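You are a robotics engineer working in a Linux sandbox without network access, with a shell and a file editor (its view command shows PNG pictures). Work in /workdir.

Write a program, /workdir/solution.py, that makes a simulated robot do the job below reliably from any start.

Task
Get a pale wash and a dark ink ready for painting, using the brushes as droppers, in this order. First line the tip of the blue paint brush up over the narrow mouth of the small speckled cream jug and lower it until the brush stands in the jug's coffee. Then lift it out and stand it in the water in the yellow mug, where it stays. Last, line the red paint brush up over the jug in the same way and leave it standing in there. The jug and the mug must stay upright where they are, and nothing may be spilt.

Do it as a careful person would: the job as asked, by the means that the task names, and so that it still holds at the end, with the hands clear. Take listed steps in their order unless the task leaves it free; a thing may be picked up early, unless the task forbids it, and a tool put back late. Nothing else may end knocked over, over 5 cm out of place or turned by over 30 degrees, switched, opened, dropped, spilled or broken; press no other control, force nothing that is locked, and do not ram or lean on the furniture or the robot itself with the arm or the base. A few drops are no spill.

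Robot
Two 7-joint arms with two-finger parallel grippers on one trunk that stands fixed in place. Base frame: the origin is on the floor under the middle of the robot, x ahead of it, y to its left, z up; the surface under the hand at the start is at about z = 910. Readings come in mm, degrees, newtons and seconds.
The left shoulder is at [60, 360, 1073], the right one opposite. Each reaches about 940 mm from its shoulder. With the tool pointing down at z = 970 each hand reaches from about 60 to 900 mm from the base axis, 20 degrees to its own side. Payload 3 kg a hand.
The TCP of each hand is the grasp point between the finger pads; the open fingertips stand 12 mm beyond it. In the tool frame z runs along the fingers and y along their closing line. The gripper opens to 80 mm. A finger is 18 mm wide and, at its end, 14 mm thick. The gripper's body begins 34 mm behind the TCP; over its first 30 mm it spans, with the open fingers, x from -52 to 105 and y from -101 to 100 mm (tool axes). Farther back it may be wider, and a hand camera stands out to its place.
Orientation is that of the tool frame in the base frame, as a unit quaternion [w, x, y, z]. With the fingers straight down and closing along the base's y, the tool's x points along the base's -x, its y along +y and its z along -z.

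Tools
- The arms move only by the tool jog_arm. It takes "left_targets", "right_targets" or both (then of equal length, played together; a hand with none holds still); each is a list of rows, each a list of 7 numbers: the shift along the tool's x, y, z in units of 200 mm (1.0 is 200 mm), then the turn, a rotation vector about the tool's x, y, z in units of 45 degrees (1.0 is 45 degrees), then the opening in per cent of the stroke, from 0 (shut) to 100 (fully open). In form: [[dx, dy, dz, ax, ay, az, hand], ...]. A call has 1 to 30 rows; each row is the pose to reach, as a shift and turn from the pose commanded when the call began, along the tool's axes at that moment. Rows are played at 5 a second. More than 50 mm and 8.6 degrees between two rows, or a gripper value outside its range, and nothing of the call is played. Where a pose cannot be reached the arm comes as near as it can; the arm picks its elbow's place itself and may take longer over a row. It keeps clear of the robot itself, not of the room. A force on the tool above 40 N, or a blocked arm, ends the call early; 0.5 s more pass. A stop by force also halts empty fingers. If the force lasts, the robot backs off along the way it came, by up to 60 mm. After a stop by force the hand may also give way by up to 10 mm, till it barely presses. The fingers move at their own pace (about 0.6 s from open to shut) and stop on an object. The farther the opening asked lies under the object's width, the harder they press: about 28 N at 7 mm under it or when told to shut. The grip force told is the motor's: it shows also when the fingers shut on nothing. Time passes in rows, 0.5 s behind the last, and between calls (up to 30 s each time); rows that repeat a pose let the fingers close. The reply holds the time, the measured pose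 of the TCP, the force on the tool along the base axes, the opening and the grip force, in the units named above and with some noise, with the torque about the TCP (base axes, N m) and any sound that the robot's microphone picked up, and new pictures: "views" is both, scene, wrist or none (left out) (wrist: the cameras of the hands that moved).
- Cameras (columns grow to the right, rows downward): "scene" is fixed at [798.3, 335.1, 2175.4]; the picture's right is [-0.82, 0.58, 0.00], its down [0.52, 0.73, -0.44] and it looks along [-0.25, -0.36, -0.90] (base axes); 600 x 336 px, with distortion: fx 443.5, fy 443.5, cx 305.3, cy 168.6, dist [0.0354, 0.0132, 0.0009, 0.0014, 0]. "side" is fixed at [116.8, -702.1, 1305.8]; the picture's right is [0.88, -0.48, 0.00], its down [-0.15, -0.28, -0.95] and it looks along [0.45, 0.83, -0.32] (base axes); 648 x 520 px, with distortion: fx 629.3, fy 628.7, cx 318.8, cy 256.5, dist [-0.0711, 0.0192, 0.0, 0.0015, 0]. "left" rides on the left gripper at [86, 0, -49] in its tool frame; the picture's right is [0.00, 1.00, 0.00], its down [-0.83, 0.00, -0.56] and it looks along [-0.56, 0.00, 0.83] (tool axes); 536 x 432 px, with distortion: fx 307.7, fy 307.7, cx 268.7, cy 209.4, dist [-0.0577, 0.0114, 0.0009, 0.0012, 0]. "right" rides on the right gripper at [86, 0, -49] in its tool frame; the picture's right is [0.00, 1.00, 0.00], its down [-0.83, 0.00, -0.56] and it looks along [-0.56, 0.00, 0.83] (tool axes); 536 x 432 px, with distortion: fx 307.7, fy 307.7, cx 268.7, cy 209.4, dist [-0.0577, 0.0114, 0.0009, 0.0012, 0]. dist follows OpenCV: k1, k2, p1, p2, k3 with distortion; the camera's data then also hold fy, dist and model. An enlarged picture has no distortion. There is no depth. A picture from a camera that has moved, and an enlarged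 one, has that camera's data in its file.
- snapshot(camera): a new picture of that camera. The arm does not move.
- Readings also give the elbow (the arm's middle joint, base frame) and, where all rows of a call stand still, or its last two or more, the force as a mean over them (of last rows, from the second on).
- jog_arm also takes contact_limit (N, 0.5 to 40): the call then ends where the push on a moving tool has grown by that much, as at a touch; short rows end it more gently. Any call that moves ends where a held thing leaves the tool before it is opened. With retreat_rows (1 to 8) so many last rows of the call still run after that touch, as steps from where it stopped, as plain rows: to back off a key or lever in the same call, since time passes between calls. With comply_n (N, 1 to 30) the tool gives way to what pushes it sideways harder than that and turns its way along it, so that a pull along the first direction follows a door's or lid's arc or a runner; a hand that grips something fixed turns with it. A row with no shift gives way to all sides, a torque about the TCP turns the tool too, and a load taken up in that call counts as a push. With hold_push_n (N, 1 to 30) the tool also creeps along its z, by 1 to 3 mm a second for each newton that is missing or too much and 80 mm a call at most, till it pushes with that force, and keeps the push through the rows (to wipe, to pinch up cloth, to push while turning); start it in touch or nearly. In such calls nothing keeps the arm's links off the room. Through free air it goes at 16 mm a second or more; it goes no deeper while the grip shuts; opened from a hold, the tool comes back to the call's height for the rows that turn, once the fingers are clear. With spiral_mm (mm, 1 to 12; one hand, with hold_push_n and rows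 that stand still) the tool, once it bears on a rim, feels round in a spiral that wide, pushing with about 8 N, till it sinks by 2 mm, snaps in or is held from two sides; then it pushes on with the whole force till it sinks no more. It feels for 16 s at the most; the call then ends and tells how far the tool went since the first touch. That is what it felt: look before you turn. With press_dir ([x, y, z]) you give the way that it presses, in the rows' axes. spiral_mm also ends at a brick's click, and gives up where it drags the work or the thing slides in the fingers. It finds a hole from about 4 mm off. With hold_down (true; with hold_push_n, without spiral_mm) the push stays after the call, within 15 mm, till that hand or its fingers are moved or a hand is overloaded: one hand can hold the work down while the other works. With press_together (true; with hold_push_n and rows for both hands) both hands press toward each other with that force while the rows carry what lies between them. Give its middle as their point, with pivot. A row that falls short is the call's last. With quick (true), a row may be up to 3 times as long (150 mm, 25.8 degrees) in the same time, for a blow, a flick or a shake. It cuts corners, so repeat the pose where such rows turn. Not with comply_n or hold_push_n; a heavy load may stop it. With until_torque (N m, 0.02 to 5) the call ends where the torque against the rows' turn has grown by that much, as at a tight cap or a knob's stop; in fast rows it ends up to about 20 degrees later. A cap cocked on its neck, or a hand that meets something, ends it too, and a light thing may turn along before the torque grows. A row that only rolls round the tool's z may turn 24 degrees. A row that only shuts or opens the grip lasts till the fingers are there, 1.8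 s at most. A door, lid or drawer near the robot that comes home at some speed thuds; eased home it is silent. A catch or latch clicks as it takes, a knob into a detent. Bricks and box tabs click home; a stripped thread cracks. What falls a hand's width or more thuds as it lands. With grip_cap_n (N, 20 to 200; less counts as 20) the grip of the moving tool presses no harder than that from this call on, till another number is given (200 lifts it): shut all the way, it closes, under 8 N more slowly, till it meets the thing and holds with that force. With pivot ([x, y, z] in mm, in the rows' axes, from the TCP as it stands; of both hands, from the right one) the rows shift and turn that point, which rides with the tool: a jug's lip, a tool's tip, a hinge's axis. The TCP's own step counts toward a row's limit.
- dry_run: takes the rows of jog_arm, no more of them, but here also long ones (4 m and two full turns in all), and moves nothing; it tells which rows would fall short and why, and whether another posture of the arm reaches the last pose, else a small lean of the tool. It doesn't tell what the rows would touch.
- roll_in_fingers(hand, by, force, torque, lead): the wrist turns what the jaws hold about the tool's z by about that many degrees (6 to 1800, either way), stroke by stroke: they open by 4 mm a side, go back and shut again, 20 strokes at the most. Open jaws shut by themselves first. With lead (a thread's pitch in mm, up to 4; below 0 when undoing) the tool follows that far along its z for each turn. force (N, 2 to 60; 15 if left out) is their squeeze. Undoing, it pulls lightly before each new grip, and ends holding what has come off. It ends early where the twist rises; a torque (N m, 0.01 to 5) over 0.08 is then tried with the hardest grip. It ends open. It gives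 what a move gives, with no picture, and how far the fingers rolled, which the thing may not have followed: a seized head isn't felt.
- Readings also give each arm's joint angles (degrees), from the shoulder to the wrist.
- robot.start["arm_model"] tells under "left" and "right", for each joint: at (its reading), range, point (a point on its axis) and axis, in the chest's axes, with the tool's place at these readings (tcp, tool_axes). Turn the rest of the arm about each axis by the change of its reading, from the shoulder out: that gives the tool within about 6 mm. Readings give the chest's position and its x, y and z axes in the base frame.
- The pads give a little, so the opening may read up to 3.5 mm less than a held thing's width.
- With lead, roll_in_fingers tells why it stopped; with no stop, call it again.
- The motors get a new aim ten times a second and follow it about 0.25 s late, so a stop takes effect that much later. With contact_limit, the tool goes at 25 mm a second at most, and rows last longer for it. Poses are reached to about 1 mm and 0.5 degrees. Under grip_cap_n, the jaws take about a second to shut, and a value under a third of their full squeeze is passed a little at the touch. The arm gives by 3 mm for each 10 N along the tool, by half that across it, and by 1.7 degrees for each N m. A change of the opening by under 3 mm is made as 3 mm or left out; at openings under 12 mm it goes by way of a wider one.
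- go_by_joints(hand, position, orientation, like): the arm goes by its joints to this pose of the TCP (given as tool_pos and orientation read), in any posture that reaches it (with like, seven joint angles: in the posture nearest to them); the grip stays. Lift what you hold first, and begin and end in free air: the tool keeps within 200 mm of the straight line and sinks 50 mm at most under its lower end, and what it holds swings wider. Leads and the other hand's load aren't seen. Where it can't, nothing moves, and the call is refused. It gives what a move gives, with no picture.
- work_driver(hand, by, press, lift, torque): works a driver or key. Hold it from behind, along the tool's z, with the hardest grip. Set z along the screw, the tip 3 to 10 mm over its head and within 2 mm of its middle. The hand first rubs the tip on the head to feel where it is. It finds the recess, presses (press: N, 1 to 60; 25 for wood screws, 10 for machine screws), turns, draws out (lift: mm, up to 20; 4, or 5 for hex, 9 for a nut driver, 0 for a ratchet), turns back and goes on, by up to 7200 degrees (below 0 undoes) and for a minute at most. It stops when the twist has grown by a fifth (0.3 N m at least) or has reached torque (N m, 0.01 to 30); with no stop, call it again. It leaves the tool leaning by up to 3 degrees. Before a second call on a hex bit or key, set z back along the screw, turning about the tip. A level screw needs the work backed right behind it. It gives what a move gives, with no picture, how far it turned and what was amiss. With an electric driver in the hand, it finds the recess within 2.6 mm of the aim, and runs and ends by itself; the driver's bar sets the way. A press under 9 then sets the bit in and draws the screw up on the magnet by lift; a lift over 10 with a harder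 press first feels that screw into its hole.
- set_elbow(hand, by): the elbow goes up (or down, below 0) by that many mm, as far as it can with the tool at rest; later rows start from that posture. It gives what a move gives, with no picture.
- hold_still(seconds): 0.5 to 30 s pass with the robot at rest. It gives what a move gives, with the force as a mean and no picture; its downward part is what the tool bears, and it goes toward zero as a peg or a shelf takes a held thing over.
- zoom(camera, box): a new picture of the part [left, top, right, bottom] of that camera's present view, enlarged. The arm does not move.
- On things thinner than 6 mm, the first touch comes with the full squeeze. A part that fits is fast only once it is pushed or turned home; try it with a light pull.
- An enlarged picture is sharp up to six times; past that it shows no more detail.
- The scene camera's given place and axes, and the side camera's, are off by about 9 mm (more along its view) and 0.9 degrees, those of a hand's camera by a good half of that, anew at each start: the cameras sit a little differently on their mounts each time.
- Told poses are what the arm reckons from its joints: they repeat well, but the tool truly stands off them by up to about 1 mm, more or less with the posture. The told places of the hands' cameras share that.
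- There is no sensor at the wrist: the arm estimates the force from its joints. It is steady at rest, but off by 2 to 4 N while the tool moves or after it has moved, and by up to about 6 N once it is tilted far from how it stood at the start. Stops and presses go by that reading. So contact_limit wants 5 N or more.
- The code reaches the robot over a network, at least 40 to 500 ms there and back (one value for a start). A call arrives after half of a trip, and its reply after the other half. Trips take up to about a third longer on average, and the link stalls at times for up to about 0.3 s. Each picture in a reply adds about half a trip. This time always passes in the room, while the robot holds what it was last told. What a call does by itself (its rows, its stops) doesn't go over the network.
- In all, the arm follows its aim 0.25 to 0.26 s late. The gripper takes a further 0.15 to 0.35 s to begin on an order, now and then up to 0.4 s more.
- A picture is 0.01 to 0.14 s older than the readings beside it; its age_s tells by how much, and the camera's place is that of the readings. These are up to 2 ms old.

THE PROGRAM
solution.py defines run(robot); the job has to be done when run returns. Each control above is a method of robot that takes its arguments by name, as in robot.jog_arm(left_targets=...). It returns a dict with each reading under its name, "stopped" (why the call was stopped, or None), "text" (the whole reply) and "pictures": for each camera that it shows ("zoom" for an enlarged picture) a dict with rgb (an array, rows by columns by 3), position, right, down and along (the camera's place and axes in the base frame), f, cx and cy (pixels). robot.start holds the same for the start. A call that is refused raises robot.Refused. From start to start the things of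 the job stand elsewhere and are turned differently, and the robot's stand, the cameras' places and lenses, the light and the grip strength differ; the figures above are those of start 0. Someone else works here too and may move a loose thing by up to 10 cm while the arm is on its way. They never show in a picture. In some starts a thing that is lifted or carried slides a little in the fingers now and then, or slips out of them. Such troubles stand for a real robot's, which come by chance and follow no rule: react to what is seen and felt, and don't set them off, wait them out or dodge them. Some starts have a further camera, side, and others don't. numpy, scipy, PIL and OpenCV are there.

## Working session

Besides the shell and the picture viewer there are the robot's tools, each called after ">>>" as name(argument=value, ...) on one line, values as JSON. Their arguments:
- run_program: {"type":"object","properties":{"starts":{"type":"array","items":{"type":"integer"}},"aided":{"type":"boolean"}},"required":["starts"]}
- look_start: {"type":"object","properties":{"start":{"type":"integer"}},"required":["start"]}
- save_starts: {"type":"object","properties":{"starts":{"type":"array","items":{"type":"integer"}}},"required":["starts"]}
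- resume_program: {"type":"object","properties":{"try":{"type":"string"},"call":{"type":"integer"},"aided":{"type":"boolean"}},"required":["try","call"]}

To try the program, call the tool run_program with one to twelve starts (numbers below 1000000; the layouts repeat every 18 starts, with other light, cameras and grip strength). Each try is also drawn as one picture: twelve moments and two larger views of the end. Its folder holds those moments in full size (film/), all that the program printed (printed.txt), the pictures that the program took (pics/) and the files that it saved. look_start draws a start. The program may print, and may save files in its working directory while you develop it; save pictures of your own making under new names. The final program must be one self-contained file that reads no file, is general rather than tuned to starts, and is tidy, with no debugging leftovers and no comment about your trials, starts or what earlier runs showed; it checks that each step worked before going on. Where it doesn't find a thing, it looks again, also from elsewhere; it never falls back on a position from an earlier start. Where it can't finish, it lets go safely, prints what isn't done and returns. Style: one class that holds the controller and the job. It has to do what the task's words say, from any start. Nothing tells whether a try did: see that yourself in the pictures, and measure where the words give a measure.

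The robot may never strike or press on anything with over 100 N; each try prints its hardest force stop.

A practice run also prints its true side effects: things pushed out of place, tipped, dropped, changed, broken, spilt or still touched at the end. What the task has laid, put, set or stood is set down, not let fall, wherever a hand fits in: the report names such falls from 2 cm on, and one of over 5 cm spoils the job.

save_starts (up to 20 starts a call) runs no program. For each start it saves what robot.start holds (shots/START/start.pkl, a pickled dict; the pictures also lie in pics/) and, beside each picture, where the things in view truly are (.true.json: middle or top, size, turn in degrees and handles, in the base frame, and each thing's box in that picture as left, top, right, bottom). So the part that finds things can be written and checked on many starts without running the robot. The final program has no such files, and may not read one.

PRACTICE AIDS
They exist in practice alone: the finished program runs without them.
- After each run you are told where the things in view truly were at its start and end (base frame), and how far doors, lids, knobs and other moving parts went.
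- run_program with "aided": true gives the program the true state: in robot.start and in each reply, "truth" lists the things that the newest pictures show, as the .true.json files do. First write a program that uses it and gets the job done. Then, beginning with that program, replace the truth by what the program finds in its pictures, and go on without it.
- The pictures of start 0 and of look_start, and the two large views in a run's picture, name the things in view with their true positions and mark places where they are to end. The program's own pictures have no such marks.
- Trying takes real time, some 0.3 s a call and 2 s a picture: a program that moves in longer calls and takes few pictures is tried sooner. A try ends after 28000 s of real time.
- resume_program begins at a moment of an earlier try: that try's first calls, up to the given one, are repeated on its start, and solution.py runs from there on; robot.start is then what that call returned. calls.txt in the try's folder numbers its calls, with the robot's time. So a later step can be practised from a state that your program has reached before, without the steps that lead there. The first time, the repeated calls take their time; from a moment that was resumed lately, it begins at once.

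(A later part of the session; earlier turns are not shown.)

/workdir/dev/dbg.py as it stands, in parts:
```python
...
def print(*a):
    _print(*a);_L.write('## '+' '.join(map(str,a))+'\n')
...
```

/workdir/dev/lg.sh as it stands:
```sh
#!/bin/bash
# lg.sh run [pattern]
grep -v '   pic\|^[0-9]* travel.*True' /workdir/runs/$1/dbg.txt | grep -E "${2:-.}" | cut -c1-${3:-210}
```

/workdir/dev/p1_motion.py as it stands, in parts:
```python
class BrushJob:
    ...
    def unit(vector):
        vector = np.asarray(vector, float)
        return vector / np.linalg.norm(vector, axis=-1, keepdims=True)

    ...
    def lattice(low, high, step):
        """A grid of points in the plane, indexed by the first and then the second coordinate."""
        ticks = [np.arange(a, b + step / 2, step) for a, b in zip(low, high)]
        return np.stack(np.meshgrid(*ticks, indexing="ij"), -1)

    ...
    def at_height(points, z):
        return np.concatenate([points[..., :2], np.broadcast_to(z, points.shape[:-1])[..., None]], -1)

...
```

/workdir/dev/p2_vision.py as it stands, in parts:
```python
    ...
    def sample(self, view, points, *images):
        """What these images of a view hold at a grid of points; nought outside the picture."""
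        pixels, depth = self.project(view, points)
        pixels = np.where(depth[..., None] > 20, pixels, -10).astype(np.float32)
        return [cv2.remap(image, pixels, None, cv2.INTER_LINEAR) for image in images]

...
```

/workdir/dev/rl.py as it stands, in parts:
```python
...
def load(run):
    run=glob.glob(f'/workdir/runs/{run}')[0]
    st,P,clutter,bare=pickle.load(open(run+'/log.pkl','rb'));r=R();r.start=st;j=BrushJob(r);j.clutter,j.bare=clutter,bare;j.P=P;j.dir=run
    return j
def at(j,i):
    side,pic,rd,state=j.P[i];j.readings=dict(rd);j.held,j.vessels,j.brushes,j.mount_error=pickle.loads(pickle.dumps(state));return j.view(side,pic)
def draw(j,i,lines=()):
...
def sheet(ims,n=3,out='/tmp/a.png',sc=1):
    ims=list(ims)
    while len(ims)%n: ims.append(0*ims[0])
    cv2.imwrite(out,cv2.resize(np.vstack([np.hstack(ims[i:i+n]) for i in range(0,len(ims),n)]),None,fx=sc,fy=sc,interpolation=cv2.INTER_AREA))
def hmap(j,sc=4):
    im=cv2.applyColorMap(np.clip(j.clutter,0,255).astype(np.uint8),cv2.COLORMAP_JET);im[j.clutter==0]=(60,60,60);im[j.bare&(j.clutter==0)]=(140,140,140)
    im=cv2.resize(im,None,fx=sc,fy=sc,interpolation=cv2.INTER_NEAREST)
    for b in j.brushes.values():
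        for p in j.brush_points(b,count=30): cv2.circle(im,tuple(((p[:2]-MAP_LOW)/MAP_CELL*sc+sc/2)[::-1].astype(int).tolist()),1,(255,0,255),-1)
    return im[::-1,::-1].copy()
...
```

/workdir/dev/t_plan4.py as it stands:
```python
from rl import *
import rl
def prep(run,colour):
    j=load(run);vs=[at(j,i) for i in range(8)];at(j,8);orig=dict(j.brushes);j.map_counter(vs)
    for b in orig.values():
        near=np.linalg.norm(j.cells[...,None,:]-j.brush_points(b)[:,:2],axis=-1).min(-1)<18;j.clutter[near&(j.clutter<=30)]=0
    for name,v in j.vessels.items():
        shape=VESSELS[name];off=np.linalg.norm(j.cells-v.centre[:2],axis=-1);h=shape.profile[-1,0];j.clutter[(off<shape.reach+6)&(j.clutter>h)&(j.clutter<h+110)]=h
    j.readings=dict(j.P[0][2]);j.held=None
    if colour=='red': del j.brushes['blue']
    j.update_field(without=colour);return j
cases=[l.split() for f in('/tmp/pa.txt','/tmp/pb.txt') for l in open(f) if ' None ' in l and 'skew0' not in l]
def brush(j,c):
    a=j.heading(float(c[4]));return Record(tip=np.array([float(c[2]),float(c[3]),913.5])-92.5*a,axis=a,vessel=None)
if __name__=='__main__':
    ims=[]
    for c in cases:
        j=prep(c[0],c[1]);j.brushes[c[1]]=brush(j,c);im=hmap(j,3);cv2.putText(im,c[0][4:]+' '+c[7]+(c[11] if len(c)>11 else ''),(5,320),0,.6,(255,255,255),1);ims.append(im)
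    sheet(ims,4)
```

View /tmp/a.png

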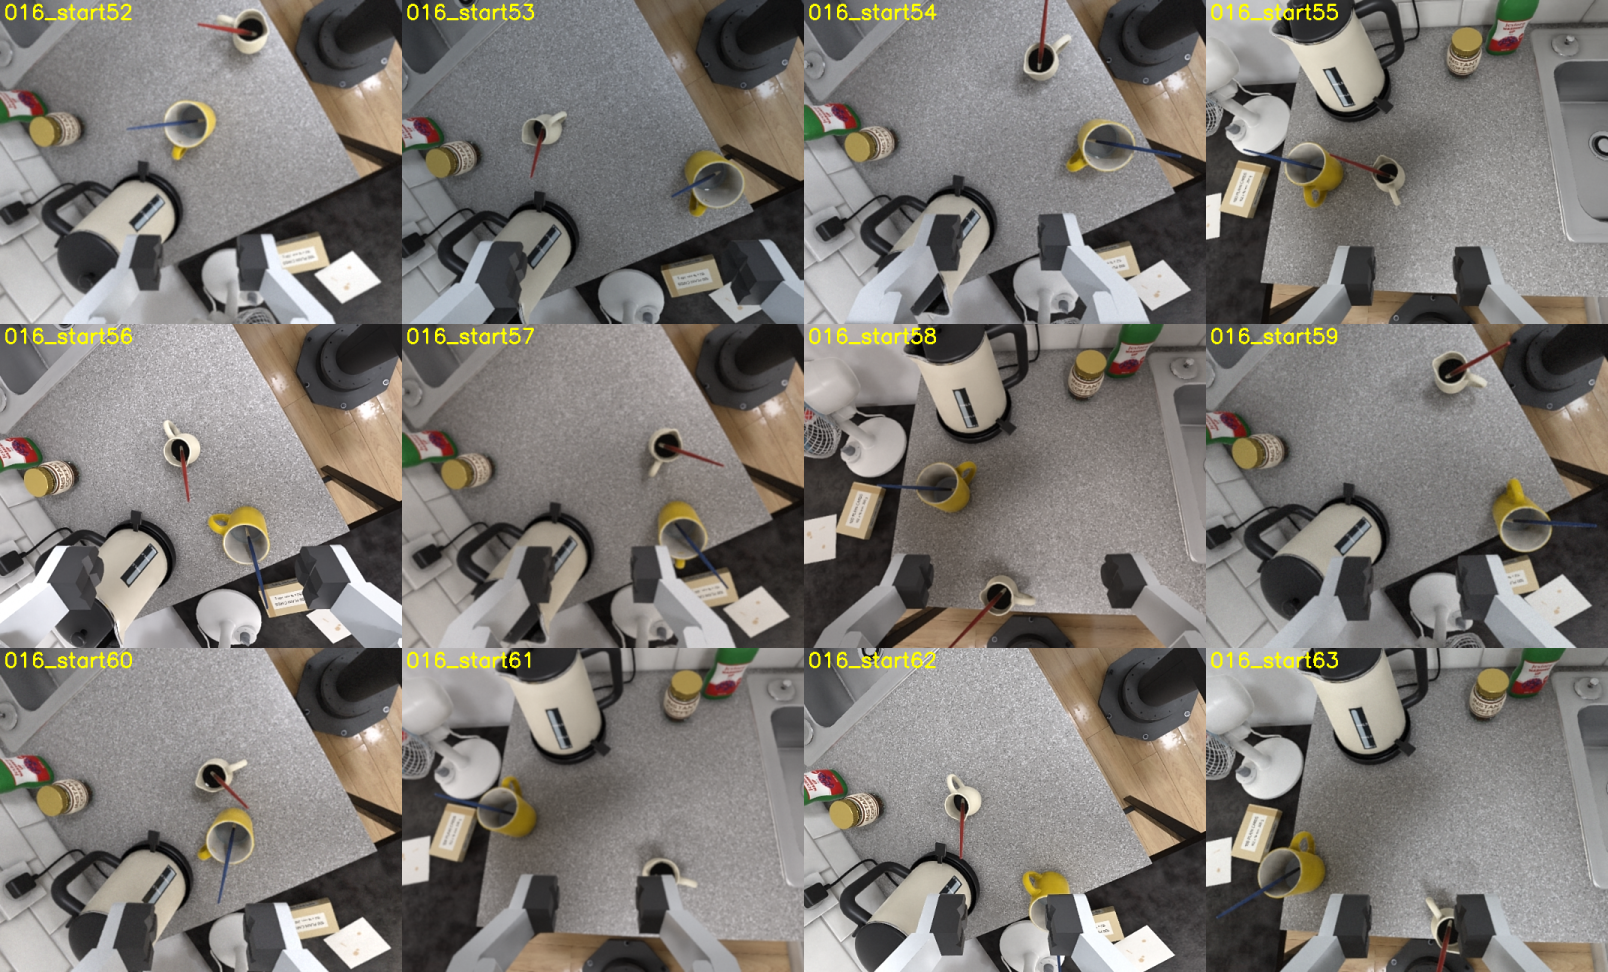

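>>> run_program(starts=[1000,2001,3002,4003,5004,6005,7006,8007,9008,10009,11010,12011])

```text
start 1000: the program ran to its end; ended at 439 s after 203 calls; force stops 0; side effects: none; picture: runs/017_start1000/film.png
truly, at the start (base frame, mm): paint brush middle [771.0, 99.0, 913.0], turned 102.0 degrees; small coffee jug middle [634.0, -17.0, 950.0], turned 80.0 degrees; mug middle [587.0, 142.0, 957.0], turned -51.0 degrees; paint brush middle [533.0, -130.0, 913.0], turned 106.0 degrees; kettle lid middle [936.0, 144.0, 1125.0], turned to -0.0 degrees (shut 0.0, open 82.0); kettle switch middle [862.0, 62.0, 948.0], turned to 0.0 degrees (shut 0.0, open 14.0)
truly, at the end (base frame, mm): paint brush middle [818.0, 121.0, 913.0], turned 108.0 degrees; small coffee jug middle [634.0, -17.0, 950.0], turned 80.0 degrees; mug middle [587.0, 142.0, 957.0], turned -51.0 degrees; paint brush middle [533.0, -130.0, 913.0], turned 106.0 degrees; kettle lid middle [936.0, 144.0, 1125.0], turned to -0.0 degrees (shut 0.0, open 82.0)
truly, parts that move: kettle lid turns from 0 (shut) to 82 (open) degrees: -0 at the start, -0 to -0 on the way, -0 at the end; kettle switch turns from 0 (shut) to 14 (open) degrees: 0 at the start, 0 to 0 on the way, 0 at the end; top sink unit drawer slides from 0 (shut) to 475 (open) mm: 0 at the start, 0 to 0 on the way, 0 at the end; desk fan vanes turns from 0 (shut) to 180 (open) degrees: 0 at the start, 0 to 0 on the way, 0 at the end; second sink unit drawer slides from 0 (shut) to 475 (open) mm: 0 at the start, 0 to 0 on the way, 0 at the end; tap spout turns from 0 (shut) to 60 (open) degrees: 0 at the start, 0 to 0 on the way, 0 at the end
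The blue brush or a vessel is not where it was.
No hand can get at the blue brush.
No hand can get at the blue brush.
No hand can get at the blue brush.
No hand can get at the blue brush.
No hand can get at the blue brush.
No hand can get at the blue brush.
No hand can get at the blue brush.
No hand can get at the blue brush.
No hand can get at the blue brush.
No hand can get at the blue brush.
No hand can get at the blue brush.
Not done: standing the blue brush in the jug.
Not done: standing the blue brush in the mug.
Not done: standing the red brush in the jug.

start 2001: the program ran to its end; ended at 227 s after 142 calls; force stops 0; side effects: none; picture: runs/017_start2001/film.png
truly, at the start (base frame, mm): paint brush middle [560.0, -99.0, 913.0], turned 164.0 degrees; small coffee jug middle [564.0, 74.0, 950.0], turned 33.0 degrees; mug middle [616.0, 228.0, 957.0], turned 59.0 degrees; paint brush middle [725.0, -225.0, 914.0], turned -53.0 degrees; kettle lid middle [886.0, 144.0, 1125.0], turned to -0.0 degrees (shut 0.0, open 82.0); kettle switch middle [812.0, 62.0, 948.0], turned to 0.0 degrees (shut 0.0, open 14.0); kettle middle [895.0, 117.0, 1024.0], turned -70.0 degrees
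truly, at the end (base frame, mm): paint brush middle [618.0, 232.0, 991.0], turned 58.0 degrees; small coffee jug middle [564.0, 74.0, 950.0], turned 33.0 degrees; mug middle [616.0, 228.0, 957.0], turned 59.0 degrees; paint brush middle [541.0, 85.0, 998.0], turned 119.0 degrees; kettle lid middle [886.0, 144.0, 1125.0], turned to -0.0 degrees (shut 0.0, open 82.0)
truly, parts that move: kettle lid turns from 0 (shut) to 82 (open) degrees: -0 at the start, -0 to -0 on the way, -0 at the end; kettle switch turns from 0 (shut) to 14 (open) degrees: 0 at the start, 0 to 0 on the way, 0 at the end; tap spout turns from 0 (shut) to 60 (open) degrees: 0 at the start, 0 to 0 on the way, 0 at the end; top sink unit drawer slides from 0 (shut) to 475 (open) mm: 0 at the start, 0 to 0 on the way, 0 at the end; second sink unit drawer slides from 0 (shut) to 475 (open) mm: 0 at the start, 0 to 0 on the way, 0 at the end; desk fan vanes turns from 0 (shut) to 180 (open) degrees: 0 at the start, 0 to 0 on the way, 0 at the end
The blue brush stands in the jug.
The blue brush stands in the mug.
The red brush stands in the jug.

start 3002: the program ran to its end; ended at 262 s after 145 calls; force stops 0; side effects: none; picture: runs/017_start3002/film.png
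truly, at the start (base frame, mm): paint brush middle [445.0, -157.0, 913.0], turned -90.0 degrees; small coffee jug middle [556.0, 44.0, 950.0], turned -160.0 degrees; mug middle [518.0, 205.0, 957.0], turned -75.0 degrees; paint brush middle [562.0, -188.0, 913.0], turned -104.0 degrees; kettle lid middle [836.0, 144.0, 1125.0], turned to -0.0 degrees (shut 0.0, open 82.0); lid middle [880.0, -110.0, 999.0], turned -100.0 degrees
truly, at the end (base frame, mm): paint brush middle [499.0, 239.0, 992.0], turned 123.0 degrees; small coffee jug middle [556.0, 44.0, 950.0], turned -159.0 degrees; mug middle [518.0, 205.0, 957.0], turned -75.0 degrees; paint brush middle [561.0, 70.0, 998.0], turned 118.0 degrees; kettle lid middle [836.0, 144.0, 1125.0], turned to -0.0 degrees (shut 0.0, open 82.0); tap spout middle [870.0, -536.0, 1182.0], turned to 0.0 degrees (shut 0.0, open 60.0)
truly, parts that move: kettle lid turns from 0 (shut) to 82 (open) degrees: -0 at the start, -0 to -0 on the way, -0 at the end; tap spout turns from 0 (shut) to 60 (open) degrees: 0 at the start, 0 to 0 on the way, 0 at the end; kettle switch turns from 0 (shut) to 14 (open) degrees: 0 at the start, 0 to 0 on the way, 0 at the end; top sink unit drawer slides from 0 (shut) to 475 (open) mm: 0 at the start, 0 to 0 on the way, 0 at the end; desk fan vanes turns from 0 (shut) to 180 (open) degrees: 0 at the start, 0 to 0 on the way, 0 at the end
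The blue brush stands in the jug.
The blue brush stands in the mug.
The red brush stands in the jug.

start 4003: the program ran to its end; ended at 255 s after 149 calls; force stops 0; side effects: none; picture: runs/017_start4003/film.png
truly, at the start (base frame, mm): paint brush middle [668.0, 83.0, 913.0], turned 95.0 degrees; small coffee jug middle [555.0, -63.0, 950.0], turned -106.0 degrees; mug middle [682.0, 241.0, 957.0], turned 0.0 degrees; paint brush middle [738.0, -114.0, 913.0], turned -141.0 degrees; kettle lid middle [886.0, 144.0, 1125.0], turned to -0.0 degrees (shut 0.0, open 82.0)
truly, at the end (base frame, mm): paint brush middle [664.0, 262.0, 992.0], turned 91.0 degrees; small coffee jug middle [555.0, -63.0, 950.0], turned -106.0 degrees; mug middle [682.0, 241.0, 957.0], turned 0.0 degrees; paint brush middle [544.0, -32.0, 998.0], turned 136.0 degrees; kettle lid middle [886.0, 144.0, 1125.0], turned to -0.0 degrees (shut 0.0, open 82.0); tap spout middle [920.0, -536.0, 1182.0], turned to 0.0 degrees (shut 0.0, open 60.0)
truly, parts that move: kettle lid turns from 0 (shut) to 82 (open) degrees: -0 at the start, -0 to -0 on the way, -0 at the end; tap spout turns from 0 (shut) to 60 (open) degrees: 0 at the start, 0 to 0 on the way, 0 at the end; kettle switch turns from 0 (shut) to 14 (open) degrees: 0 at the start, 0 to 0 on the way, 0 at the end; top sink unit drawer slides from 0 (shut) to 475 (open) mm: 0 at the start, 0 to 0 on the way, 0 at the end; second sink unit drawer slides from 0 (shut) to 475 (open) mm: 0 at the start, 0 to 0 on the way, 0 at the end; third sink unit drawer slides from 0 (shut) to 475 (open) mm: 0 at the start, 0 to 0 on the way, 0 at the end; desk fan vanes turns from 0 (shut) to 180 (open)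 degrees: 0 at the start, 0 to 0 on the way, 0 at the end; desk fan speed dial turns from 0 (shut) to 120 (open) degrees: 0 at the start, 0 to 0 on the way, 0 at the end
The blue brush stands in the jug.
The blue brush stands in the mug.
The red brush stands in the jug.

start 5004: the program ran to its end; ended at 291 s after 169 calls; force stops 0; side effects: none; picture: runs/017_start5004/film.png
truly, at the start (base frame, mm): paint brush middle [700.0, -73.0, 913.0], turned -151.0 degrees; small coffee jug middle [529.0, -46.0, 950.0], turned -174.0 degrees; mug middle [542.0, 134.0, 957.0], turned 8.0 degrees; paint brush middle [521.0, -255.0, 913.0], turned -165.0 degrees; tap spout middle [920.0, -536.0, 1182.0], turned to 0.0 degrees (shut 0.0, open 60.0); kettle lid middle [886.0, 144.0, 1125.0], turned to -0.0 degrees (shut 0.0, open 82.0)
truly, at the end (base frame, mm): paint brush middle [504.0, 140.0, 992.0], turned 149.0 degrees; small coffee jug middle [529.0, -46.0, 950.0], turned -174.0 degrees; mug middle [542.0, 134.0, 957.0], turned 8.0 degrees; paint brush middle [538.0, -22.0, 998.0], turned 103.0 degrees; kettle lid middle [886.0, 144.0, 1125.0], turned to -0.0 degrees (shut 0.0, open 82.0); tap spout middle [920.0, -536.0, 1182.0], turned to 0.0 degrees (shut 0.0, open 60.0)
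truly, parts that move: tap spout turns from 0 (shut) to 60 (open) degrees: 0 at the start, 0 to 0 on the way, 0 at the end; kettle lid turns from 0 (shut) to 82 (open) degrees: -0 at the start, -0 to -0 on the way, -0 at the end; kettle switch turns from 0 (shut) to 14 (open) degrees: 0 at the start, 0 to 0 on the way, 0 at the end; top sink unit drawer slides from 0 (shut) to 475 (open) mm: 0 at the start, 0 to 0 on the way, 0 at the end; second sink unit drawer slides from 0 (shut) to 475 (open) mm: 0 at the start, 0 to 0 on the way, 0 at the end
The blue brush stands in the jug.
The blue brush stands in the mug.
The red brush or a vessel is not where it was.
The red brush stands in the jug.

start 6005: the program ran to its end; ended at 245 s after 146 calls; force stops 0; side effects: none; picture: runs/017_start6005/film.png
truly, at the start (base frame, mm): paint brush middle [498.0, -17.0, 913.0], turned -90.0 degrees; small coffee jug middle [666.0, -57.0, 950.0], turned 71.0 degrees; mug middle [680.0, 161.0, 957.0], turned -133.0 degrees; paint brush middle [605.0, -272.0, 913.0], turned -28.0 degrees; kettle lid middle [886.0, 94.0, 1125.0], turned to -0.0 degrees (shut 0.0, open 82.0); kettle switch middle [812.0, 12.0, 948.0], turned to 0.0 degrees (shut 0.0, open 14.0); kettle middle [895.0, 67.0, 1024.0], turned -70.0 degrees
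truly, at the end (base frame, mm): paint brush middle [699.0, 195.0, 991.0], turned 71.0 degrees; small coffee jug middle [666.0, -58.0, 950.0], turned 71.0 degrees; mug middle [680.0, 161.0, 957.0], turned -133.0 degrees; paint brush middle [654.0, -50.0, 998.0], turned 104.0 degrees; kettle lid middle [886.0, 94.0, 1125.0], turned to -0.0 degrees (shut 0.0, open 82.0)
truly, parts that move: kettle lid turns from 0 (shut) to 82 (open) degrees: -0 at the start, -0 to -0 on the way, -0 at the end; kettle switch turns from 0 (shut) to 14 (open) degrees: 0 at the start, 0 to 0 on the way, 0 at the end; desk fan vanes turns from 0 (shut) to 180 (open) degrees: 0 at the start, 0 to 0 on the way, 0 at the end; top sink unit drawer slides from 0 (shut) to 475 (open) mm: 0 at the start, 0 to 0 on the way, 0 at the end; second sink unit drawer slides from 0 (shut) to 475 (open) mm: 0 at the start, 0 to 0 on the way, 0 at the end; tap spout turns from 0 (shut) to 60 (open) degrees: 0 at the start, 0 to 0 on the way, 0 at the end
The blue brush stands in the jug.
The blue brush stands in the mug.
The red brush stands in the jug.

start 7006: the program ran to its end; ended at 264 s after 159 calls; force stops 0; side effects: none; picture: runs/017_start7006/film.png
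truly, at the start (base frame, mm): paint brush middle [640.0, 17.0, 913.0], turned 146.0 degrees; small coffee jug middle [482.0, 53.0, 950.0], turned -96.0 degrees; mug middle [683.0, 168.0, 957.0], turned -49.0 degrees; paint brush middle [596.0, -141.0, 913.0], turned -27.0 degrees
truly, at the end (base frame, mm): paint brush middle [672.0, 204.0, 992.0], turned 89.0 degrees; small coffee jug middle [484.0, 53.0, 950.0], turned -97.0 degrees; mug middle [683.0, 168.0, 957.0], turned -49.0 degrees; paint brush middle [470.0, 84.0, 998.0], turned 134.0 degrees; kettle lid middle [886.0, 144.0, 1125.0], turned to -0.0 degrees (shut 0.0, open 82.0); tap spout middle [920.0, -536.0, 1182.0], turned to 0.0 degrees (shut 0.0, open 60.0)
truly, parts that move: kettle lid turns from 0 (shut) to 82 (open) degrees: -0 at the start, -0 to -0 on the way, -0 at the end; tap spout turns from 0 (shut) to 60 (open) degrees: 0 at the start, 0 to 0 on the way, 0 at the end; kettle switch turns from 0 (shut) to 14 (open) degrees: 0 at the start, 0 to 0 on the way, 0 at the end; top sink unit drawer slides from 0 (shut) to 475 (open) mm: 0 at the start, 0 to 0 on the way, 0 at the end; second sink unit drawer slides from 0 (shut) to 475 (open) mm: 0 at the start, 0 to 0 on the way, 0 at the end; third sink unit drawer slides from 0 (shut) to 475 (open) mm: 0 at the start, 0 to 0 on the way, 0 at the end; desk fan vanes turns from 0 (shut) to 180 (open) degrees: 0 at the start, 0 to 0 on the way, 0 at the end
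The blue brush or a vessel is not where it was.
The blue brush stands in the jug.
The blue brush stands in the mug.
The red brush stands in the jug.

start 8007: the program ran to its end; ended at 328 s after 168 calls; force stops 0; side effects: none; picture: runs/017_start8007/film.png
truly, at the start (base frame, mm): paint brush middle [829.0, -77.0, 913.0], turned 157.0 degrees; small coffee jug middle [578.0, -11.0, 950.0], turned 20.0 degrees; mug middle [716.0, 129.0, 957.0], turned 48.0 degrees; paint brush middle [615.0, -155.0, 913.0], turned -116.0 degrees; kettle lid middle [936.0, 144.0, 1125.0], turned to -0.0 degrees (shut 0.0, open 82.0); kettle switch middle [862.0, 62.0, 948.0], turned to 0.0 degrees (shut 0.0, open 14.0); kettle middle [945.0, 117.0, 1024.0], turned -70.0 degrees; kettle base middle [934.0, 147.0, 921.0], turned -70.0 degrees
truly, at the end (base frame, mm): paint brush middle [702.0, 138.0, 992.0], turned 94.0 degrees; small coffee jug middle [576.0, -9.0, 950.0], turned 25.0 degrees; mug middle [716.0, 129.0, 957.0], turned 48.0 degrees; paint brush middle [584.0, -22.0, 998.0], turned -17.0 degrees; kettle lid middle [936.0, 144.0, 1125.0], turned to -0.0 degrees (shut 0.0, open 82.0)
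truly, parts that move: kettle lid turns from 0 (shut) to 82 (open) degrees: -0 at the start, -0 to -0 on the way, -0 at the end; kettle switch turns from 0 (shut) to 14 (open) degrees: 0 at the start, 0 to 0 on the way, 0 at the end; tap spout turns from 0 (shut) to 60 (open) degrees: 0 at the start, 0 to 0 on the way, 0 at the end; top sink unit drawer slides from 0 (shut) to 475 (open) mm: 0 at the start, 0 to 0 on the way, 0 at the end; second sink unit drawer slides from 0 (shut) to 475 (open) mm: 0 at the start, 0 to 0 on the way, 0 at the end; desk fan vanes turns from 0 (shut) to 180 (open) degrees: 0 at the start, 0 to 0 on the way, 0 at the end
The blue brush stands in the jug.
The blue brush stands in the mug.
The red brush or a vessel is not where it was.
The red brush stands in the jug.

start 9008: the program ran to its end; ended at 273 s after 147 calls; force stops 0; side effects: none; picture: runs/017_start9008/film.png
truly, at the start (base frame, mm): paint brush middle [699.0, -202.0, 913.0], turned -129.0 degrees; small coffee jug middle [750.0, -11.0, 950.0], turned -99.0 degrees; mug middle [708.0, 242.0, 957.0], turned -77.0 degrees; paint brush middle [860.0, -171.0, 913.0], turned -105.0 degrees; kettle lid middle [936.0, 144.0, 1125.0], turned to -0.0 degrees (shut 0.0, open 82.0)
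truly, at the end (base frame, mm): paint brush middle [709.0, 281.0, 991.0], turned 76.0 degrees; small coffee jug middle [750.0, -11.0, 950.0], turned -99.0 degrees; mug middle [708.0, 242.0, 957.0], turned -77.0 degrees; paint brush middle [772.0, -8.0, 998.0], turned -30.0 degrees; kettle lid middle [936.0, 144.0, 1125.0], turned to -0.0 degrees (shut 0.0, open 82.0)
truly, parts that move: kettle lid turns from 0 (shut) to 82 (open) degrees: -0 at the start, -0 to -0 on the way, -0 at the end; kettle switch turns from 0 (shut) to 14 (open) degrees: 0 at the start, 0 to 0 on the way, 0 at the end; top sink unit drawer slides from 0 (shut) to 475 (open) mm: 0 at the start, 0 to 0 on the way, 0 at the end; tap spout turns from 0 (shut) to 60 (open) degrees: 0 at the start, 0 to 0 on the way, 0 at the end; desk fan vanes turns from 0 (shut) to 180 (open) degrees: 0 at the start, 0 to 0 on the way, 0 at the end; tap lever turns from 0 (shut) to 40 (open) degrees: 0 at the start, 0 to 0 on the way, 0 at the end
The blue brush stands in the jug.
The blue brush stands in the mug.
The red brush stands in the jug.

start 10009: the program ran to its end; ended at 418 s after 200 calls; force stops 0; side effects: none; picture: runs/017_start10009/film.png
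truly, at the start (base frame, mm): paint brush middle [506.0, -35.0, 913.0], turned -89.0 degrees; small coffee jug middle [645.0, 91.0, 950.0], turned -160.0 degrees; mug middle [652.0, 238.0, 957.0], turned -174.0 degrees; paint brush middle [845.0, 37.0, 913.0], turned 17.0 degrees; kettle lid middle [886.0, 194.0, 1125.0], turned to -0.0 degrees (shut 0.0, open 82.0); lid middle [930.0, -60.0, 999.0], turned -100.0 degrees; kettle switch middle [812.0, 112.0, 948.0], turned to 0.0 degrees (shut 0.0, open 14.0)
truly, at the end (base frame, mm): paint brush middle [672.0, 262.0, 992.0], turned 76.0 degrees; small coffee jug middle [645.0, 91.0, 950.0], turned -160.0 degrees; mug middle [652.0, 238.0, 957.0], turned -174.0 degrees; paint brush middle [648.0, 115.0, 998.0], turned 119.0 degrees; kettle lid middle [886.0, 194.0, 1125.0], turned to -0.0 degrees (shut 0.0, open 82.0); tap spout middle [920.0, -486.0, 1182.0], turned to 0.0 degrees (shut 0.0, open 60.0)
truly, parts that move: kettle lid turns from 0 (shut) to 82 (open) degrees: -0 at the start, -0 to -0 on the way, -0 at the end; kettle switch turns from 0 (shut) to 14 (open) degrees: 0 at the start, 0 to 0 on the way, 0 at the end; tap spout turns from 0 (shut) to 60 (open) degrees: 0 at the start, 0 to 0 on the way, 0 at the end; top sink unit drawer slides from 0 (shut) to 475 (open) mm: 0 at the start, 0 to 0 on the way, 0 at the end; second sink unit drawer slides from 0 (shut) to 475 (open) mm: 0 at the start, 0 to 0 on the way, 0 at the end; desk fan vanes turns from 0 (shut) to 180 (open) degrees: 0 at the start, 0 to 0 on the way, 0 at the end
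The blue brush or a vessel is not where it was.
The blue brush stands in the jug.
The blue brush stands in the mug.
Laying the red brush down to take it anew.
The red brush stands in the jug.

start 11010: the program ran to its end; ended at 252 s after 142 calls; force stops 0; side effects: none; picture: runs/017_start11010/film.png
truly, at the start (base frame, mm): paint brush middle [721.0, 103.0, 913.0], turned -88.0 degrees; small coffee jug middle [543.0, -4.0, 950.0], turned -72.0 degrees; mug middle [611.0, 253.0, 957.0], turned 20.0 degrees; paint brush middle [820.0, -154.0, 913.0], turned 97.0 degrees; kettle lid middle [936.0, 144.0, 1125.0], turned to -0.0 degrees (shut 0.0, open 82.0)
truly, at the end (base frame, mm): paint brush middle [580.0, 264.0, 992.0], turned 135.0 degrees; small coffee jug middle [543.0, -4.0, 950.0], turned -72.0 degrees; mug middle [611.0, 253.0, 957.0], turned 20.0 degrees; paint brush middle [521.0, 25.0, 998.0], turned 150.0 degrees; kettle lid middle [936.0, 144.0, 1125.0], turned to -0.0 degrees (shut 0.0, open 82.0)
truly, parts that move: kettle lid turns from 0 (shut) to 82 (open) degrees: -0 at the start, -0 to -0 on the way, -0 at the end; kettle switch turns from 0 (shut) to 14 (open) degrees: 0 at the start, 0 to 0 on the way, 0 at the end; top sink unit drawer slides from 0 (shut) to 475 (open) mm: 0 at the start, 0 to 0 on the way, 0 at the end; second sink unit drawer slides from 0 (shut) to 475 (open) mm: 0 at the start, 0 to 0 on the way, 0 at the end; tap spout turns from 0 (shut) to 60 (open) degrees: 0 at the start, 0 to 0 on the way, 0 at the end; desk fan vanes turns from 0 (shut) to 180 (open) degrees: 0 at the start, 0 to 0 on the way, 0 at the end
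The blue brush stands in the jug.
The blue brush stands in the mug.
The red brush stands in the jug.

start 12011: the program ran to its end; ended at 292 s after 174 calls; force stops 0; side effects: none; picture: runs/017_start12011/film.png
truly, at the start (base frame, mm): paint brush middle [810.0, -153.0, 913.0], turned -60.0 degrees; small coffee jug middle [517.0, -47.0, 950.0], turned 125.0 degrees; mug middle [548.0, 202.0, 957.0], turned -110.0 degrees; paint brush middle [688.0, -172.0, 913.0], turned -64.0 degrees; kettle lid middle [886.0, 94.0, 1125.0], turned to -0.0 degrees (shut 0.0, open 82.0)
truly, at the end (base frame, mm): paint brush middle [540.0, 235.0, 992.0], turned 138.0 degrees; small coffee jug middle [517.0, -49.0, 950.0], turned 125.0 degrees; mug middle [548.0, 202.0, 957.0], turned -110.0 degrees; paint brush middle [506.0, -50.0, 998.0], turned 146.0 degrees; kettle lid middle [886.0, 94.0, 1125.0], turned to -0.0 degrees (shut 0.0, open 82.0)
truly, parts that move: kettle lid turns from 0 (shut) to 82 (open) degrees: -0 at the start, -0 to -0 on the way, -0 at the end; desk fan vanes turns from 0 (shut) to 180 (open) degrees: 0 at the start, 0 to 0 on the way, 0 at the end; kettle switch turns from 0 (shut) to 14 (open) degrees: 0 at the start, 0 to 0 on the way, 0 at the end; tap spout turns from 0 (shut) to 60 (open) degrees: 0 at the start, 0 to 0 on the way, 0 at the end; top sink unit drawer slides from 0 (shut) to 475 (open) mm: 0 at the start, 0 to 0 on the way, 0 at the end; second sink unit drawer slides from 0 (shut) to 475 (open) mm: 0 at the start, 0 to 0 on the way, 0 at the end; third sink unit drawer slides from 0 (shut) to 475 (open) mm: 0 at the start, 0 to 0 on the way, 0 at the end
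Laying the blue brush down to take it anew.
The blue brush stands in the jug.
The blue brush stands in the mug.
The red brush stands in the jug.
```

```bash
cd /workdir/dev; cat > /tmp/x.py <<'E'
import sys;sys.path.insert(0,'/workdir/dev')
from rl import *
j=load('017_start1000');n=len(j.P)
ims=[draw(j,i) for i in (n-6,n-5,n-4,n-3,n-2)]
h=hmap(j,4);h=cv2.resize(h,(536,432));sheet(ims+[h],n=3)
print(j.brushes,j.vessels)
E
python /tmp/x.py; ./lg.sh 017_start8007 . 200 | grep -v 'vessels_in_place.*True\|still_lies.*True\|line_up' | cut -c1-175 | sed -n 8,75p
```

```text
{'blue': namespace(tip=array([847.5,  34.1, 913.5]), axis=array([-0.3,  0.9,  0. ]), vessel=None), 'red': namespace(tip=array([ 559.6, -221.2,  913.5]), axis=array([-0.3,  1. ,  0. ]), vessel=None)} {'jug': namespace(centre=array([633., -32., 910.]), mapped=np.True_), 'mug': namespace(centre=array([576., 156., 910.]), mapped=np.True_)}
65 slide(right [2]) -> True at [ 803.6  -66.1 1050.1] err [0.9 0.1 0.9] F [-1.1, -1.4, 0.2] 
66 take(blue jug) -> True 
73 watch(left jug [..]) -> True [ 626.5  112.3 1149.2]
74 slide(right [1]) -> True at [ 574.6  -22.  1157.8] err [ 0.2 -0.2  0.2] F [1.1, 1.0, 1.6] 
76 find_held({side=left}) -> True {side=right tip=[-107.8   -0.    52.8] axis=[ 94.3  -0.  -33.2]} tip [ 562.8  -15.  1038.6] mid [ 562.5  -14.9 1131.1]
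79 slide(right [1]) -> True at [ 575.1  -22.6 1117.9] err [ 0.1 -0.4  0.3] F [1.6, 1.6, 1.4] 
81 find_held({side=left}) -> True {side=right tip=[-108.3   -0.    53.5] axis=[ 94.3  -0.  -33.2]} tip [562.9 -15.6 998. ] mid [ 562.5  -15.4 1090.5]
83 slide(right [1]) -> True at [ 575.4  -23.9 1095.1] err [-0.3  0.6 -0.2] F [0.7, 2.7, 1.7] 
85 find_held({side=left}) -> True {side=right tip=[-107.8    0.    52.9] axis=[ 94.4  -0.  -33. ]} tip [563.3 -16.8 976.1] mid [ 563.   -16.6 1068.6]
88 slide(right [1]) -> True at [ 574.1  -23.  1043.5] err [ 0.4 -0.2  0.7] F [2.2, 1.4, 2.5] 
91 slide(right [1]) -> True at [ 552.4  -10.7 1036.8] err [-0.6  0.6 -0.8] F [1.8, 2.1, 0.4] 
94 grip(right 34.00) -> 34.20 
97 slide(right [2]) -> True at [ 599.   -37.7 1119.9] err [ 0.7 -0.1  0.3] F [2.3, 1.1, -0.9] 
97 find_standing([2] blue jug) -> {tip=[582.6 -25.6 915. ] vessel=jug axis=[-40.6  22.9  88.5]} 
97 lower(jug {facing=[-0.9  0.5  0. ] side=right total=1.95 q=[  2.  41.  23.  63.  44. 119.  64.]}) -> True 
97 stand(jug) -> True 
## The blue brush stands in the jug.
plan gap 18.0 {side=right total=1.67 skew=0 slant=0.00 hold=(1, 20, 140) q=[ 9. 20. 15. 87. 33. 95. 56.]}
108 grip(right 34.00) -> 34.20 
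112 watch(left jug [..]) -> True [ 625.1  112.4 1149. ]
112 find_standing([2] blue jug) -> {tip=[582.1 -25.4 915. ] vessel=jug axis=[-40.5  23.   88.5]} 
116 slide(right [1] 25) -> True at [ 560.8  -22.3 1087.8] err [-0.1 -0.1 -0.1] F [1.6, 0.2, 1.4] 
116 find_standing([2] blue jug) -> {tip=[582.2 -25.4 915. ] vessel=jug axis=[-40.5  22.9  88.5]} 
120 slide(right [1] 25) -> True at [ 526.3    6.2 1040.1] err [ 0.6 -0.5 -0.3] F [1.7, 1.1, 0.6] 
122 slide(right [1]) -> True at [ 526.7    4.5 1040.3] err [ 0.2  1.2 -0.5] F [2.3, 0.6, -0.2] 
124 grip(right 0) -> 4.20 
128 slide(right [2]) -> True at [ 564.9  -16.4 1177.2] err [-0.8 -0.3  0.8] F [1.6, 1.7, 0.7] 
130 take(blue mug) -> True 
138 watch(left mug [..]) -> True [ 583.3  197.2 1147. ]
139 slide(right [1]) -> True at [ 704.   114.9 1177.7] err [0.  0.1 0.3] F [-1.4, 1.0, 1.0] 
141 find_held({side=left}) -> True {side=right tip=[-130.4   -0.    54.3] axis=[ 92.   -0.  -39.3]} tip [ 704.2  121.7 1036.6] mid [ 704.1  116.4 1129. ]
142 slide(right [1]) -> True at [ 704.2  116.6 1179.6] err [ 0.3  0.2 -0.4] F [-1.7, 1.0, 0.4] 
144 find_held({side=left}) -> True {side=right tip=[-130.4   -0.    54.4] axis=[ 92.   -0.  -39.1]} tip [ 704.4  115.2 1038.3] mid [ 704.3  115.4 1130.8]
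146 slide(right [1]) -> True at [ 704.1  116.4 1155.3] err [ 0.4 -0.5 -0. ] F [-1.5, 1.1, 2.3] 
148 find_held({side=left}) -> True {side=right tip=[-131.1    0.    54.6] axis=[ 92.1  -0.  -39. ]} tip [ 703.3  114.7 1013.4] mid [ 703.8  115.3 1105.9]
150 slide(right [1]) -> True at [ 705.5  115.  1132.3] err [-1.   0.4 -0.3] F [-1.5, -0.1, 1.3] 
152 find_held({side=left}) -> True {side=right tip=[-130.6    0.    54.1] axis=[ 92.1  -0.  -38.9]} tip [705.7 113.4 990.6] mid [ 705.6  113.8 1083.1]
156 slide(right [1]) -> True at [ 704.9  115.5 1067.7] err [ 0.1 -0.5 -0.3] F [-1.6, 2.6, 0.0] 
160 slide(right [1]) -> True at [ 704.9  156.6 1051.7] err [0.1 0.1 0.6] F [-0.2, 1.2, -0.1] 
162 grip(right 34.00) -> 34.10 
165 slide(right [2]) -> True at [ 704.4  106.8 1144.9] err [ 0.6  0.2 -0.7] F [0.2, 0.0, 0.3] 
165 find_standing([2] blue mug) -> {tip=[707.5  78.2 916. ] vessel=mug axis=[-4.  60.5 79.6]} 
165 lower(mug {facing=[0. 1. 0.] side=right total=2.25 q=[14. 32. 18. 77. 68. 54. 82.]}) -> True 
165 stand(mug) -> True 
## The blue brush stands in the mug.
plan gap 18.0 {side=right total=2.06 skew=0 slant=0.00 hold=(1, 20, 110) q=[  4.   1.  12. 125.  22.  43. -62.]}
176 grip(right 34.00) -> 34.10 
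186 slide(right [1] 25) -> True at [ 607.2 -171.4  939.9] err [-0.1 -0.   0.1] F [0.1, 0.1, 0.7] 
186 still_lies([2] red) -> False 
## The red brush or a vessel is not where it was.
189 slide(right [2]) -> True at [ 608.2 -171.6 1051.4] err [-1.1  0.2 -0.4] F [-0.9, 0.5, -0.6] 
189 take(red jug) -> False 
221 find_standing([8] blue jug) -> None 
221 find_standing([8] blue mug) -> {tip=[704.7  79.8 916. ] vessel=mug axis=[-3.8 59.8 80.1]} 
221 survey() -> None jug:{centre=[564. -16. 910.] mapped=True} mug:{centre=[704. 116. 910.] mapped=True} blue:{tip=[704.7  79.8 916. ] vessel=mug axis=[-3.8 59.8 80.1]} red:{t
plan gap 18.0 {side=right total=3.13 skew=0 slant=0.00 hold=(-1, 40, 120) q=[  7.  -4.  17. 134.  59.  31.  91.]}
228 grip(right 34.00) -> 34.10 
240 slide(right [1] 25) -> True at [ 565.4 -102.5  940.8] err [-0.3  0.2 -0.2] F [-1.7, 0.0, 1.3] 
244 slide(right [1] 10) -> True at [ 565.3 -101.9  926.5] err [-0.2 -0.4  0.1] F [-0.6, 1.0, 0.5] 
245 slide(right [1]) -> True at [ 564.2 -102.3  926.5] err [0.9 0.  0.1] F [-1.4, 0.2, 0.8] 
247 grip(right 0) -> 4.40 
251 slide(right [2]) -> True at [ 565.  -102.8 1052. ] err [ 0.1  0.5 -0.4] F [-0.9, 0.8, -0.9] 
252 take(red jug) -> True 
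261 watch(left jug [..]) -> True [ 633.7  104.9 1153.4]
262 slide(right [1]) -> True at [ 551.3  -12.  1158.3] err [ 0.1 -0.6 -0.3] F [-2.7, -1.7, 1.8] 
264 find_held({side=left}) -> True {side=right tip=[ 60.6  -0.  112.9] axis=[-55.1  -0.  -83.4]} tip [ 597.2  -24.5 1039.4] mid [ 571.8  -17.6 1128.1]
267 slide(right [1]) -> True at [ 550.5  -13.3 1165.1] err [0.2 0.3 0.4] F [-1.3, -1.3, 0.7] 
269 find_held({side=left}) -> True {side=right tip=[ 59.9   0.  113.3] axis=[-55.   -0.  -83.5]} tip [ 562.9  -16.7 1037.5] mid [ 562.5  -16.5 1130. ]
```

View /tmp/a.png

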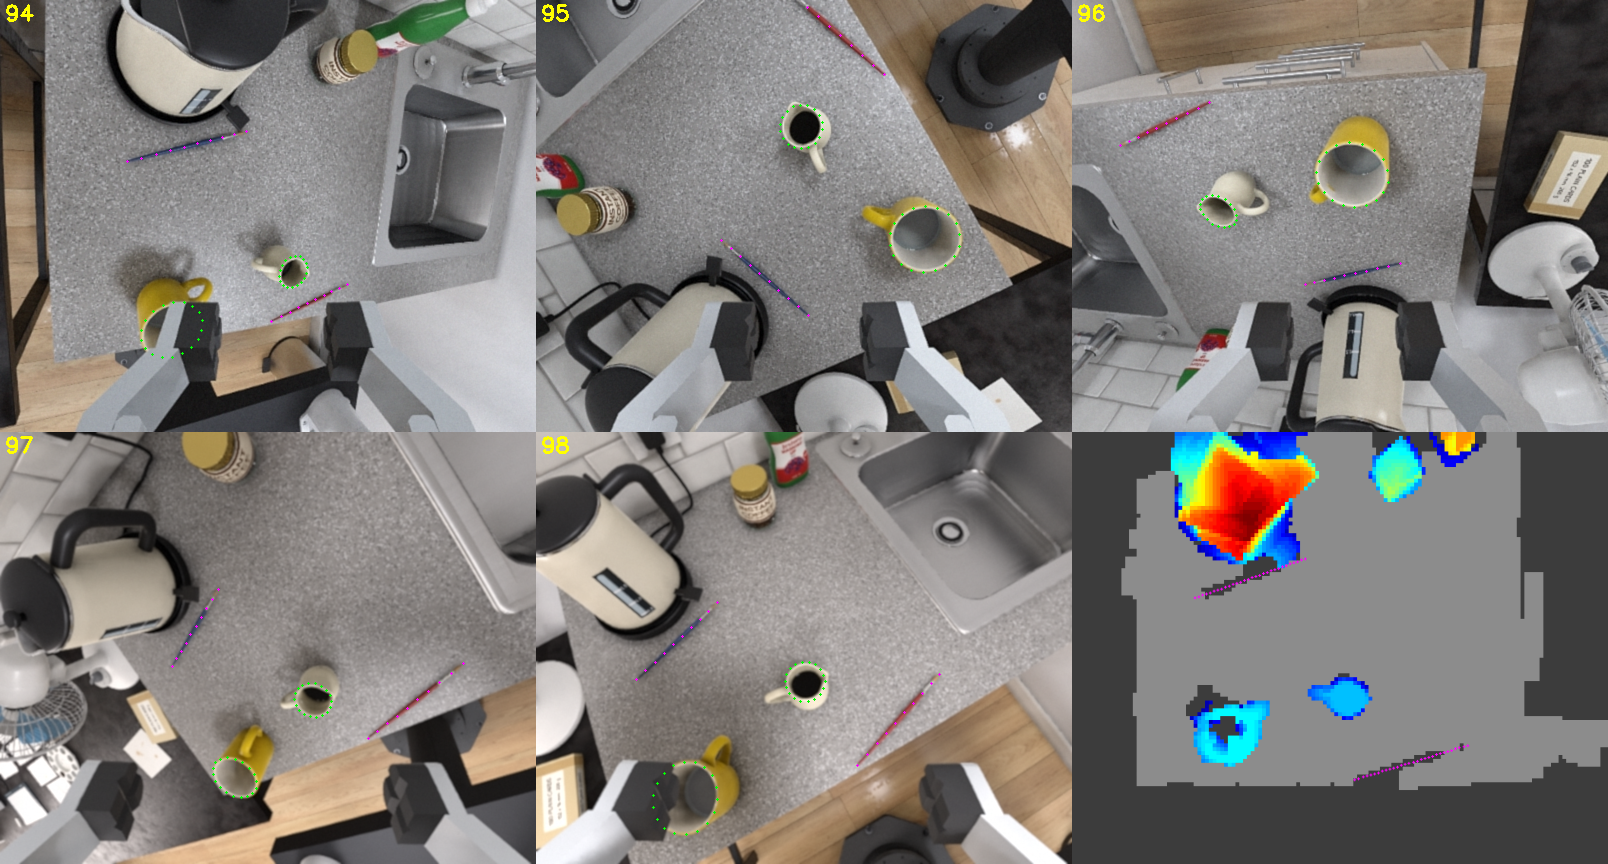

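```bash
cd /workdir/dev; cat t_plan6.py; ./lg.sh 017_start8007 . 200 | grep -v 'still_lies.*True\|line_up' | cut -c1-175 | tail -22; grep -l 'skew=-\?[13]' ../runs/01*/dbg.txt
```

```text
from t_plan4 import *
def desc(p):
    h=p.grasp.hold; return f"{p.side[0]} sg{np.sign(h.axis[0]):.0f} th{np.degrees(np.arcsin(-h.axis[2])):.0f} s{h.reach} skew{p.grasp.skew} sl{np.linalg.norm(p.grasp.slant):.0f}"
for c in cases:
    j=prep(c[0],c[1]);b=brush(j,c)
    for g in (18,10,4,1,-3,-6):
        p=j.plan_grasp(b,None,g)
        if p:break
    print(c[0][4:],c[2:5],c[6],c[7],c[11] if len(c)>11 else '','|',g,desc(p) if p else None,flush=True)
264 find_held({side=left}) -> True {side=right tip=[ 60.6  -0.  112.9] axis=[-55.1  -0.  -83.4]} tip [ 597.2  -24.5 1039.4] mid [ 571.8  -17.6 1128.1]
267 slide(right [1]) -> True at [ 550.5  -13.3 1165.1] err [0.2 0.3 0.4] F [-1.3, -1.3, 0.7] 
269 vessels_in_place([1] jug) -> True jug:{centre=[561.5 -15.5 910. ] mapped=True} mug:{centre=[704. 116. 910.] mapped=True}
269 find_held({side=left}) -> True {side=right tip=[ 59.9   0.  113.3] axis=[-55.   -0.  -83.5]} tip [ 562.9  -16.7 1037.5] mid [ 562.5  -16.5 1130. ]
272 slide(right [1]) -> True at [ 549.6  -12.5 1126.2] err [0.  0.2 0.4] F [-1.4, -1.7, 1.3] 
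274 vessels_in_place([1] jug) -> True jug:{centre=[561.  -15.5 910. ] mapped=True} mug:{centre=[704. 116. 910.] mapped=True}
274 find_held({side=left}) -> True {side=right tip=[ 59.9   0.  113.4] axis=[-55.   -0.  -83.5]} tip [560.6 -15.1 998.6] mid [ 560.8  -15.1 1091.1]
276 slide(right [1]) -> True at [ 549.9  -12.7 1102.5] err [-0.7  0.4  0.2] F [-1.2, -1.5, 2.2] 
278 vessels_in_place([1] jug) -> True jug:{centre=[561.  -15.5 910. ] mapped=True} mug:{centre=[704. 116. 910.] mapped=True}
278 find_held({side=left}) -> True {side=right tip=[ 60.3   0.  114. ] axis=[-55.   -0.  -83.5]} tip [561.3 -15.9 974.4] mid [ 561.6  -16.  1066.9]
281 slide(right [1]) -> True at [ 549.2  -12.9 1053. ] err [-0.1  0.6  0.4] F [-1.5, -0.6, 1.2] 
284 slide(right [1]) -> True at [ 576.2  -18.7 1044.7] err [-0.  -0.9 -0.2] F [-0.5, -0.9, 3.2] 
286 grip(right 34.00) -> 34.30 
290 slide(right [2]) -> True at [ 553.9  -13.8 1155.6] err [-0.1  0.2 -0.3] F [-1.1, -0.4, 1.2] 
290 find_standing([2] red jug) -> {tip=[539.   -6.1 915. ] vessel=jug axis=[ 45.8 -14.1  87.8]} 
290 lower(jug {facing=[ 1.  -0.3  0. ] side=right total=3.96 q=[ 36.  -4.   7. 121. -58.  49.  93.]}) -> True 
290 stand(jug) -> True 
## The red brush stands in the jug.
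328 find_standing([8] blue jug) -> None 
328 find_standing([8] blue mug) -> {tip=[704.9  80.7 916. ] vessel=mug axis=[-4.2 59.6 80.2]} 
328 find_standing([8] red jug) -> {tip=[539.2  -9.1 915. ] vessel=jug axis=[ 46.1 -14.   87.6]} 
328 survey() -> None jug:{centre=[563. -15. 910.] mapped=True} mug:{centre=[704. 117. 910.] mapped=True} blue:{tip=[704.9  80.7 916. ] vessel=mug axis=[-4.2 59.6 80.2]} red:{t
../runs/011_start10/dbg.txt
../runs/013_start28/dbg.txt
```

```bash
cd /workdir/dev; cat t_plan4.py; cat > /tmp/x.py <<'E'
import sys;sys.path.insert(0,'/workdir/dev')
from rl import *
j=load('017_start8007')
ims=[]
for i in range(len(j.P)):
    v=at(j,i)
    if i<8: at(j,8)
    pts=j.at_height(j.lattice((490,-90),(650,60),0.7),961.0)
    im=np.dstack(j.sample(v,pts,*[j.P[i][1]['rgb'][...,k].copy() for k in (2,1,0)]))
    s=j.unit(v.place-[563,-16,961])[2]
    if s>0.93:
        cv2.putText(im,f"{i} t={j.P[i][2]['time_s']:.0f}",(5,20),0,.6,(0,255,255),2);ims.append(im)
sheet(ims,n=6)
E
python /tmp/x.py
```

```text
from rl import *
import rl
def prep(run,colour):
    j=load(run);vs=[at(j,i) for i in range(8)];at(j,8);orig=dict(j.brushes);j.map_counter(vs)
    for b in orig.values():
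        near=np.linalg.norm(j.cells[...,None,:]-j.brush_points(b)[:,:2],axis=-1).min(-1)<18;j.clutter[near&(j.clutter<=30)]=0
    for name,v in j.vessels.items():
        shape=VESSELS[name];off=np.linalg.norm(j.cells-v.centre[:2],axis=-1);h=shape.profile[-1,0];j.clutter[(off<shape.reach+6)&(j.clutter>h)&(j.clutter<h+110)]=h
    j.readings=dict(j.P[0][2]);j.held=None
    if colour=='red': del j.brushes['blue']
    j.update_field(without=colour);return j
cases=[l.split() for f in('/tmp/pa.txt','/tmp/pb.txt') for l in open(f) if ' None ' in l and 'skew0' not in l]
def brush(j,c):
    a=j.heading(float(c[4]));return Record(tip=np.array([float(c[2]),float(c[3]),913.5])-92.5*a,axis=a,vessel=None)
if __name__=='__main__':
    ims=[]
    for c in cases:
        j=prep(c[0],c[1]);j.brushes[c[1]]=brush(j,c);im=hmap(j,3);cv2.putText(im,c[0][4:]+' '+c[7]+(c[11] if len(c)>11 else ''),(5,320),0,.6,(255,255,255),1);ims.append(im)
    sheet(ims,4)
```

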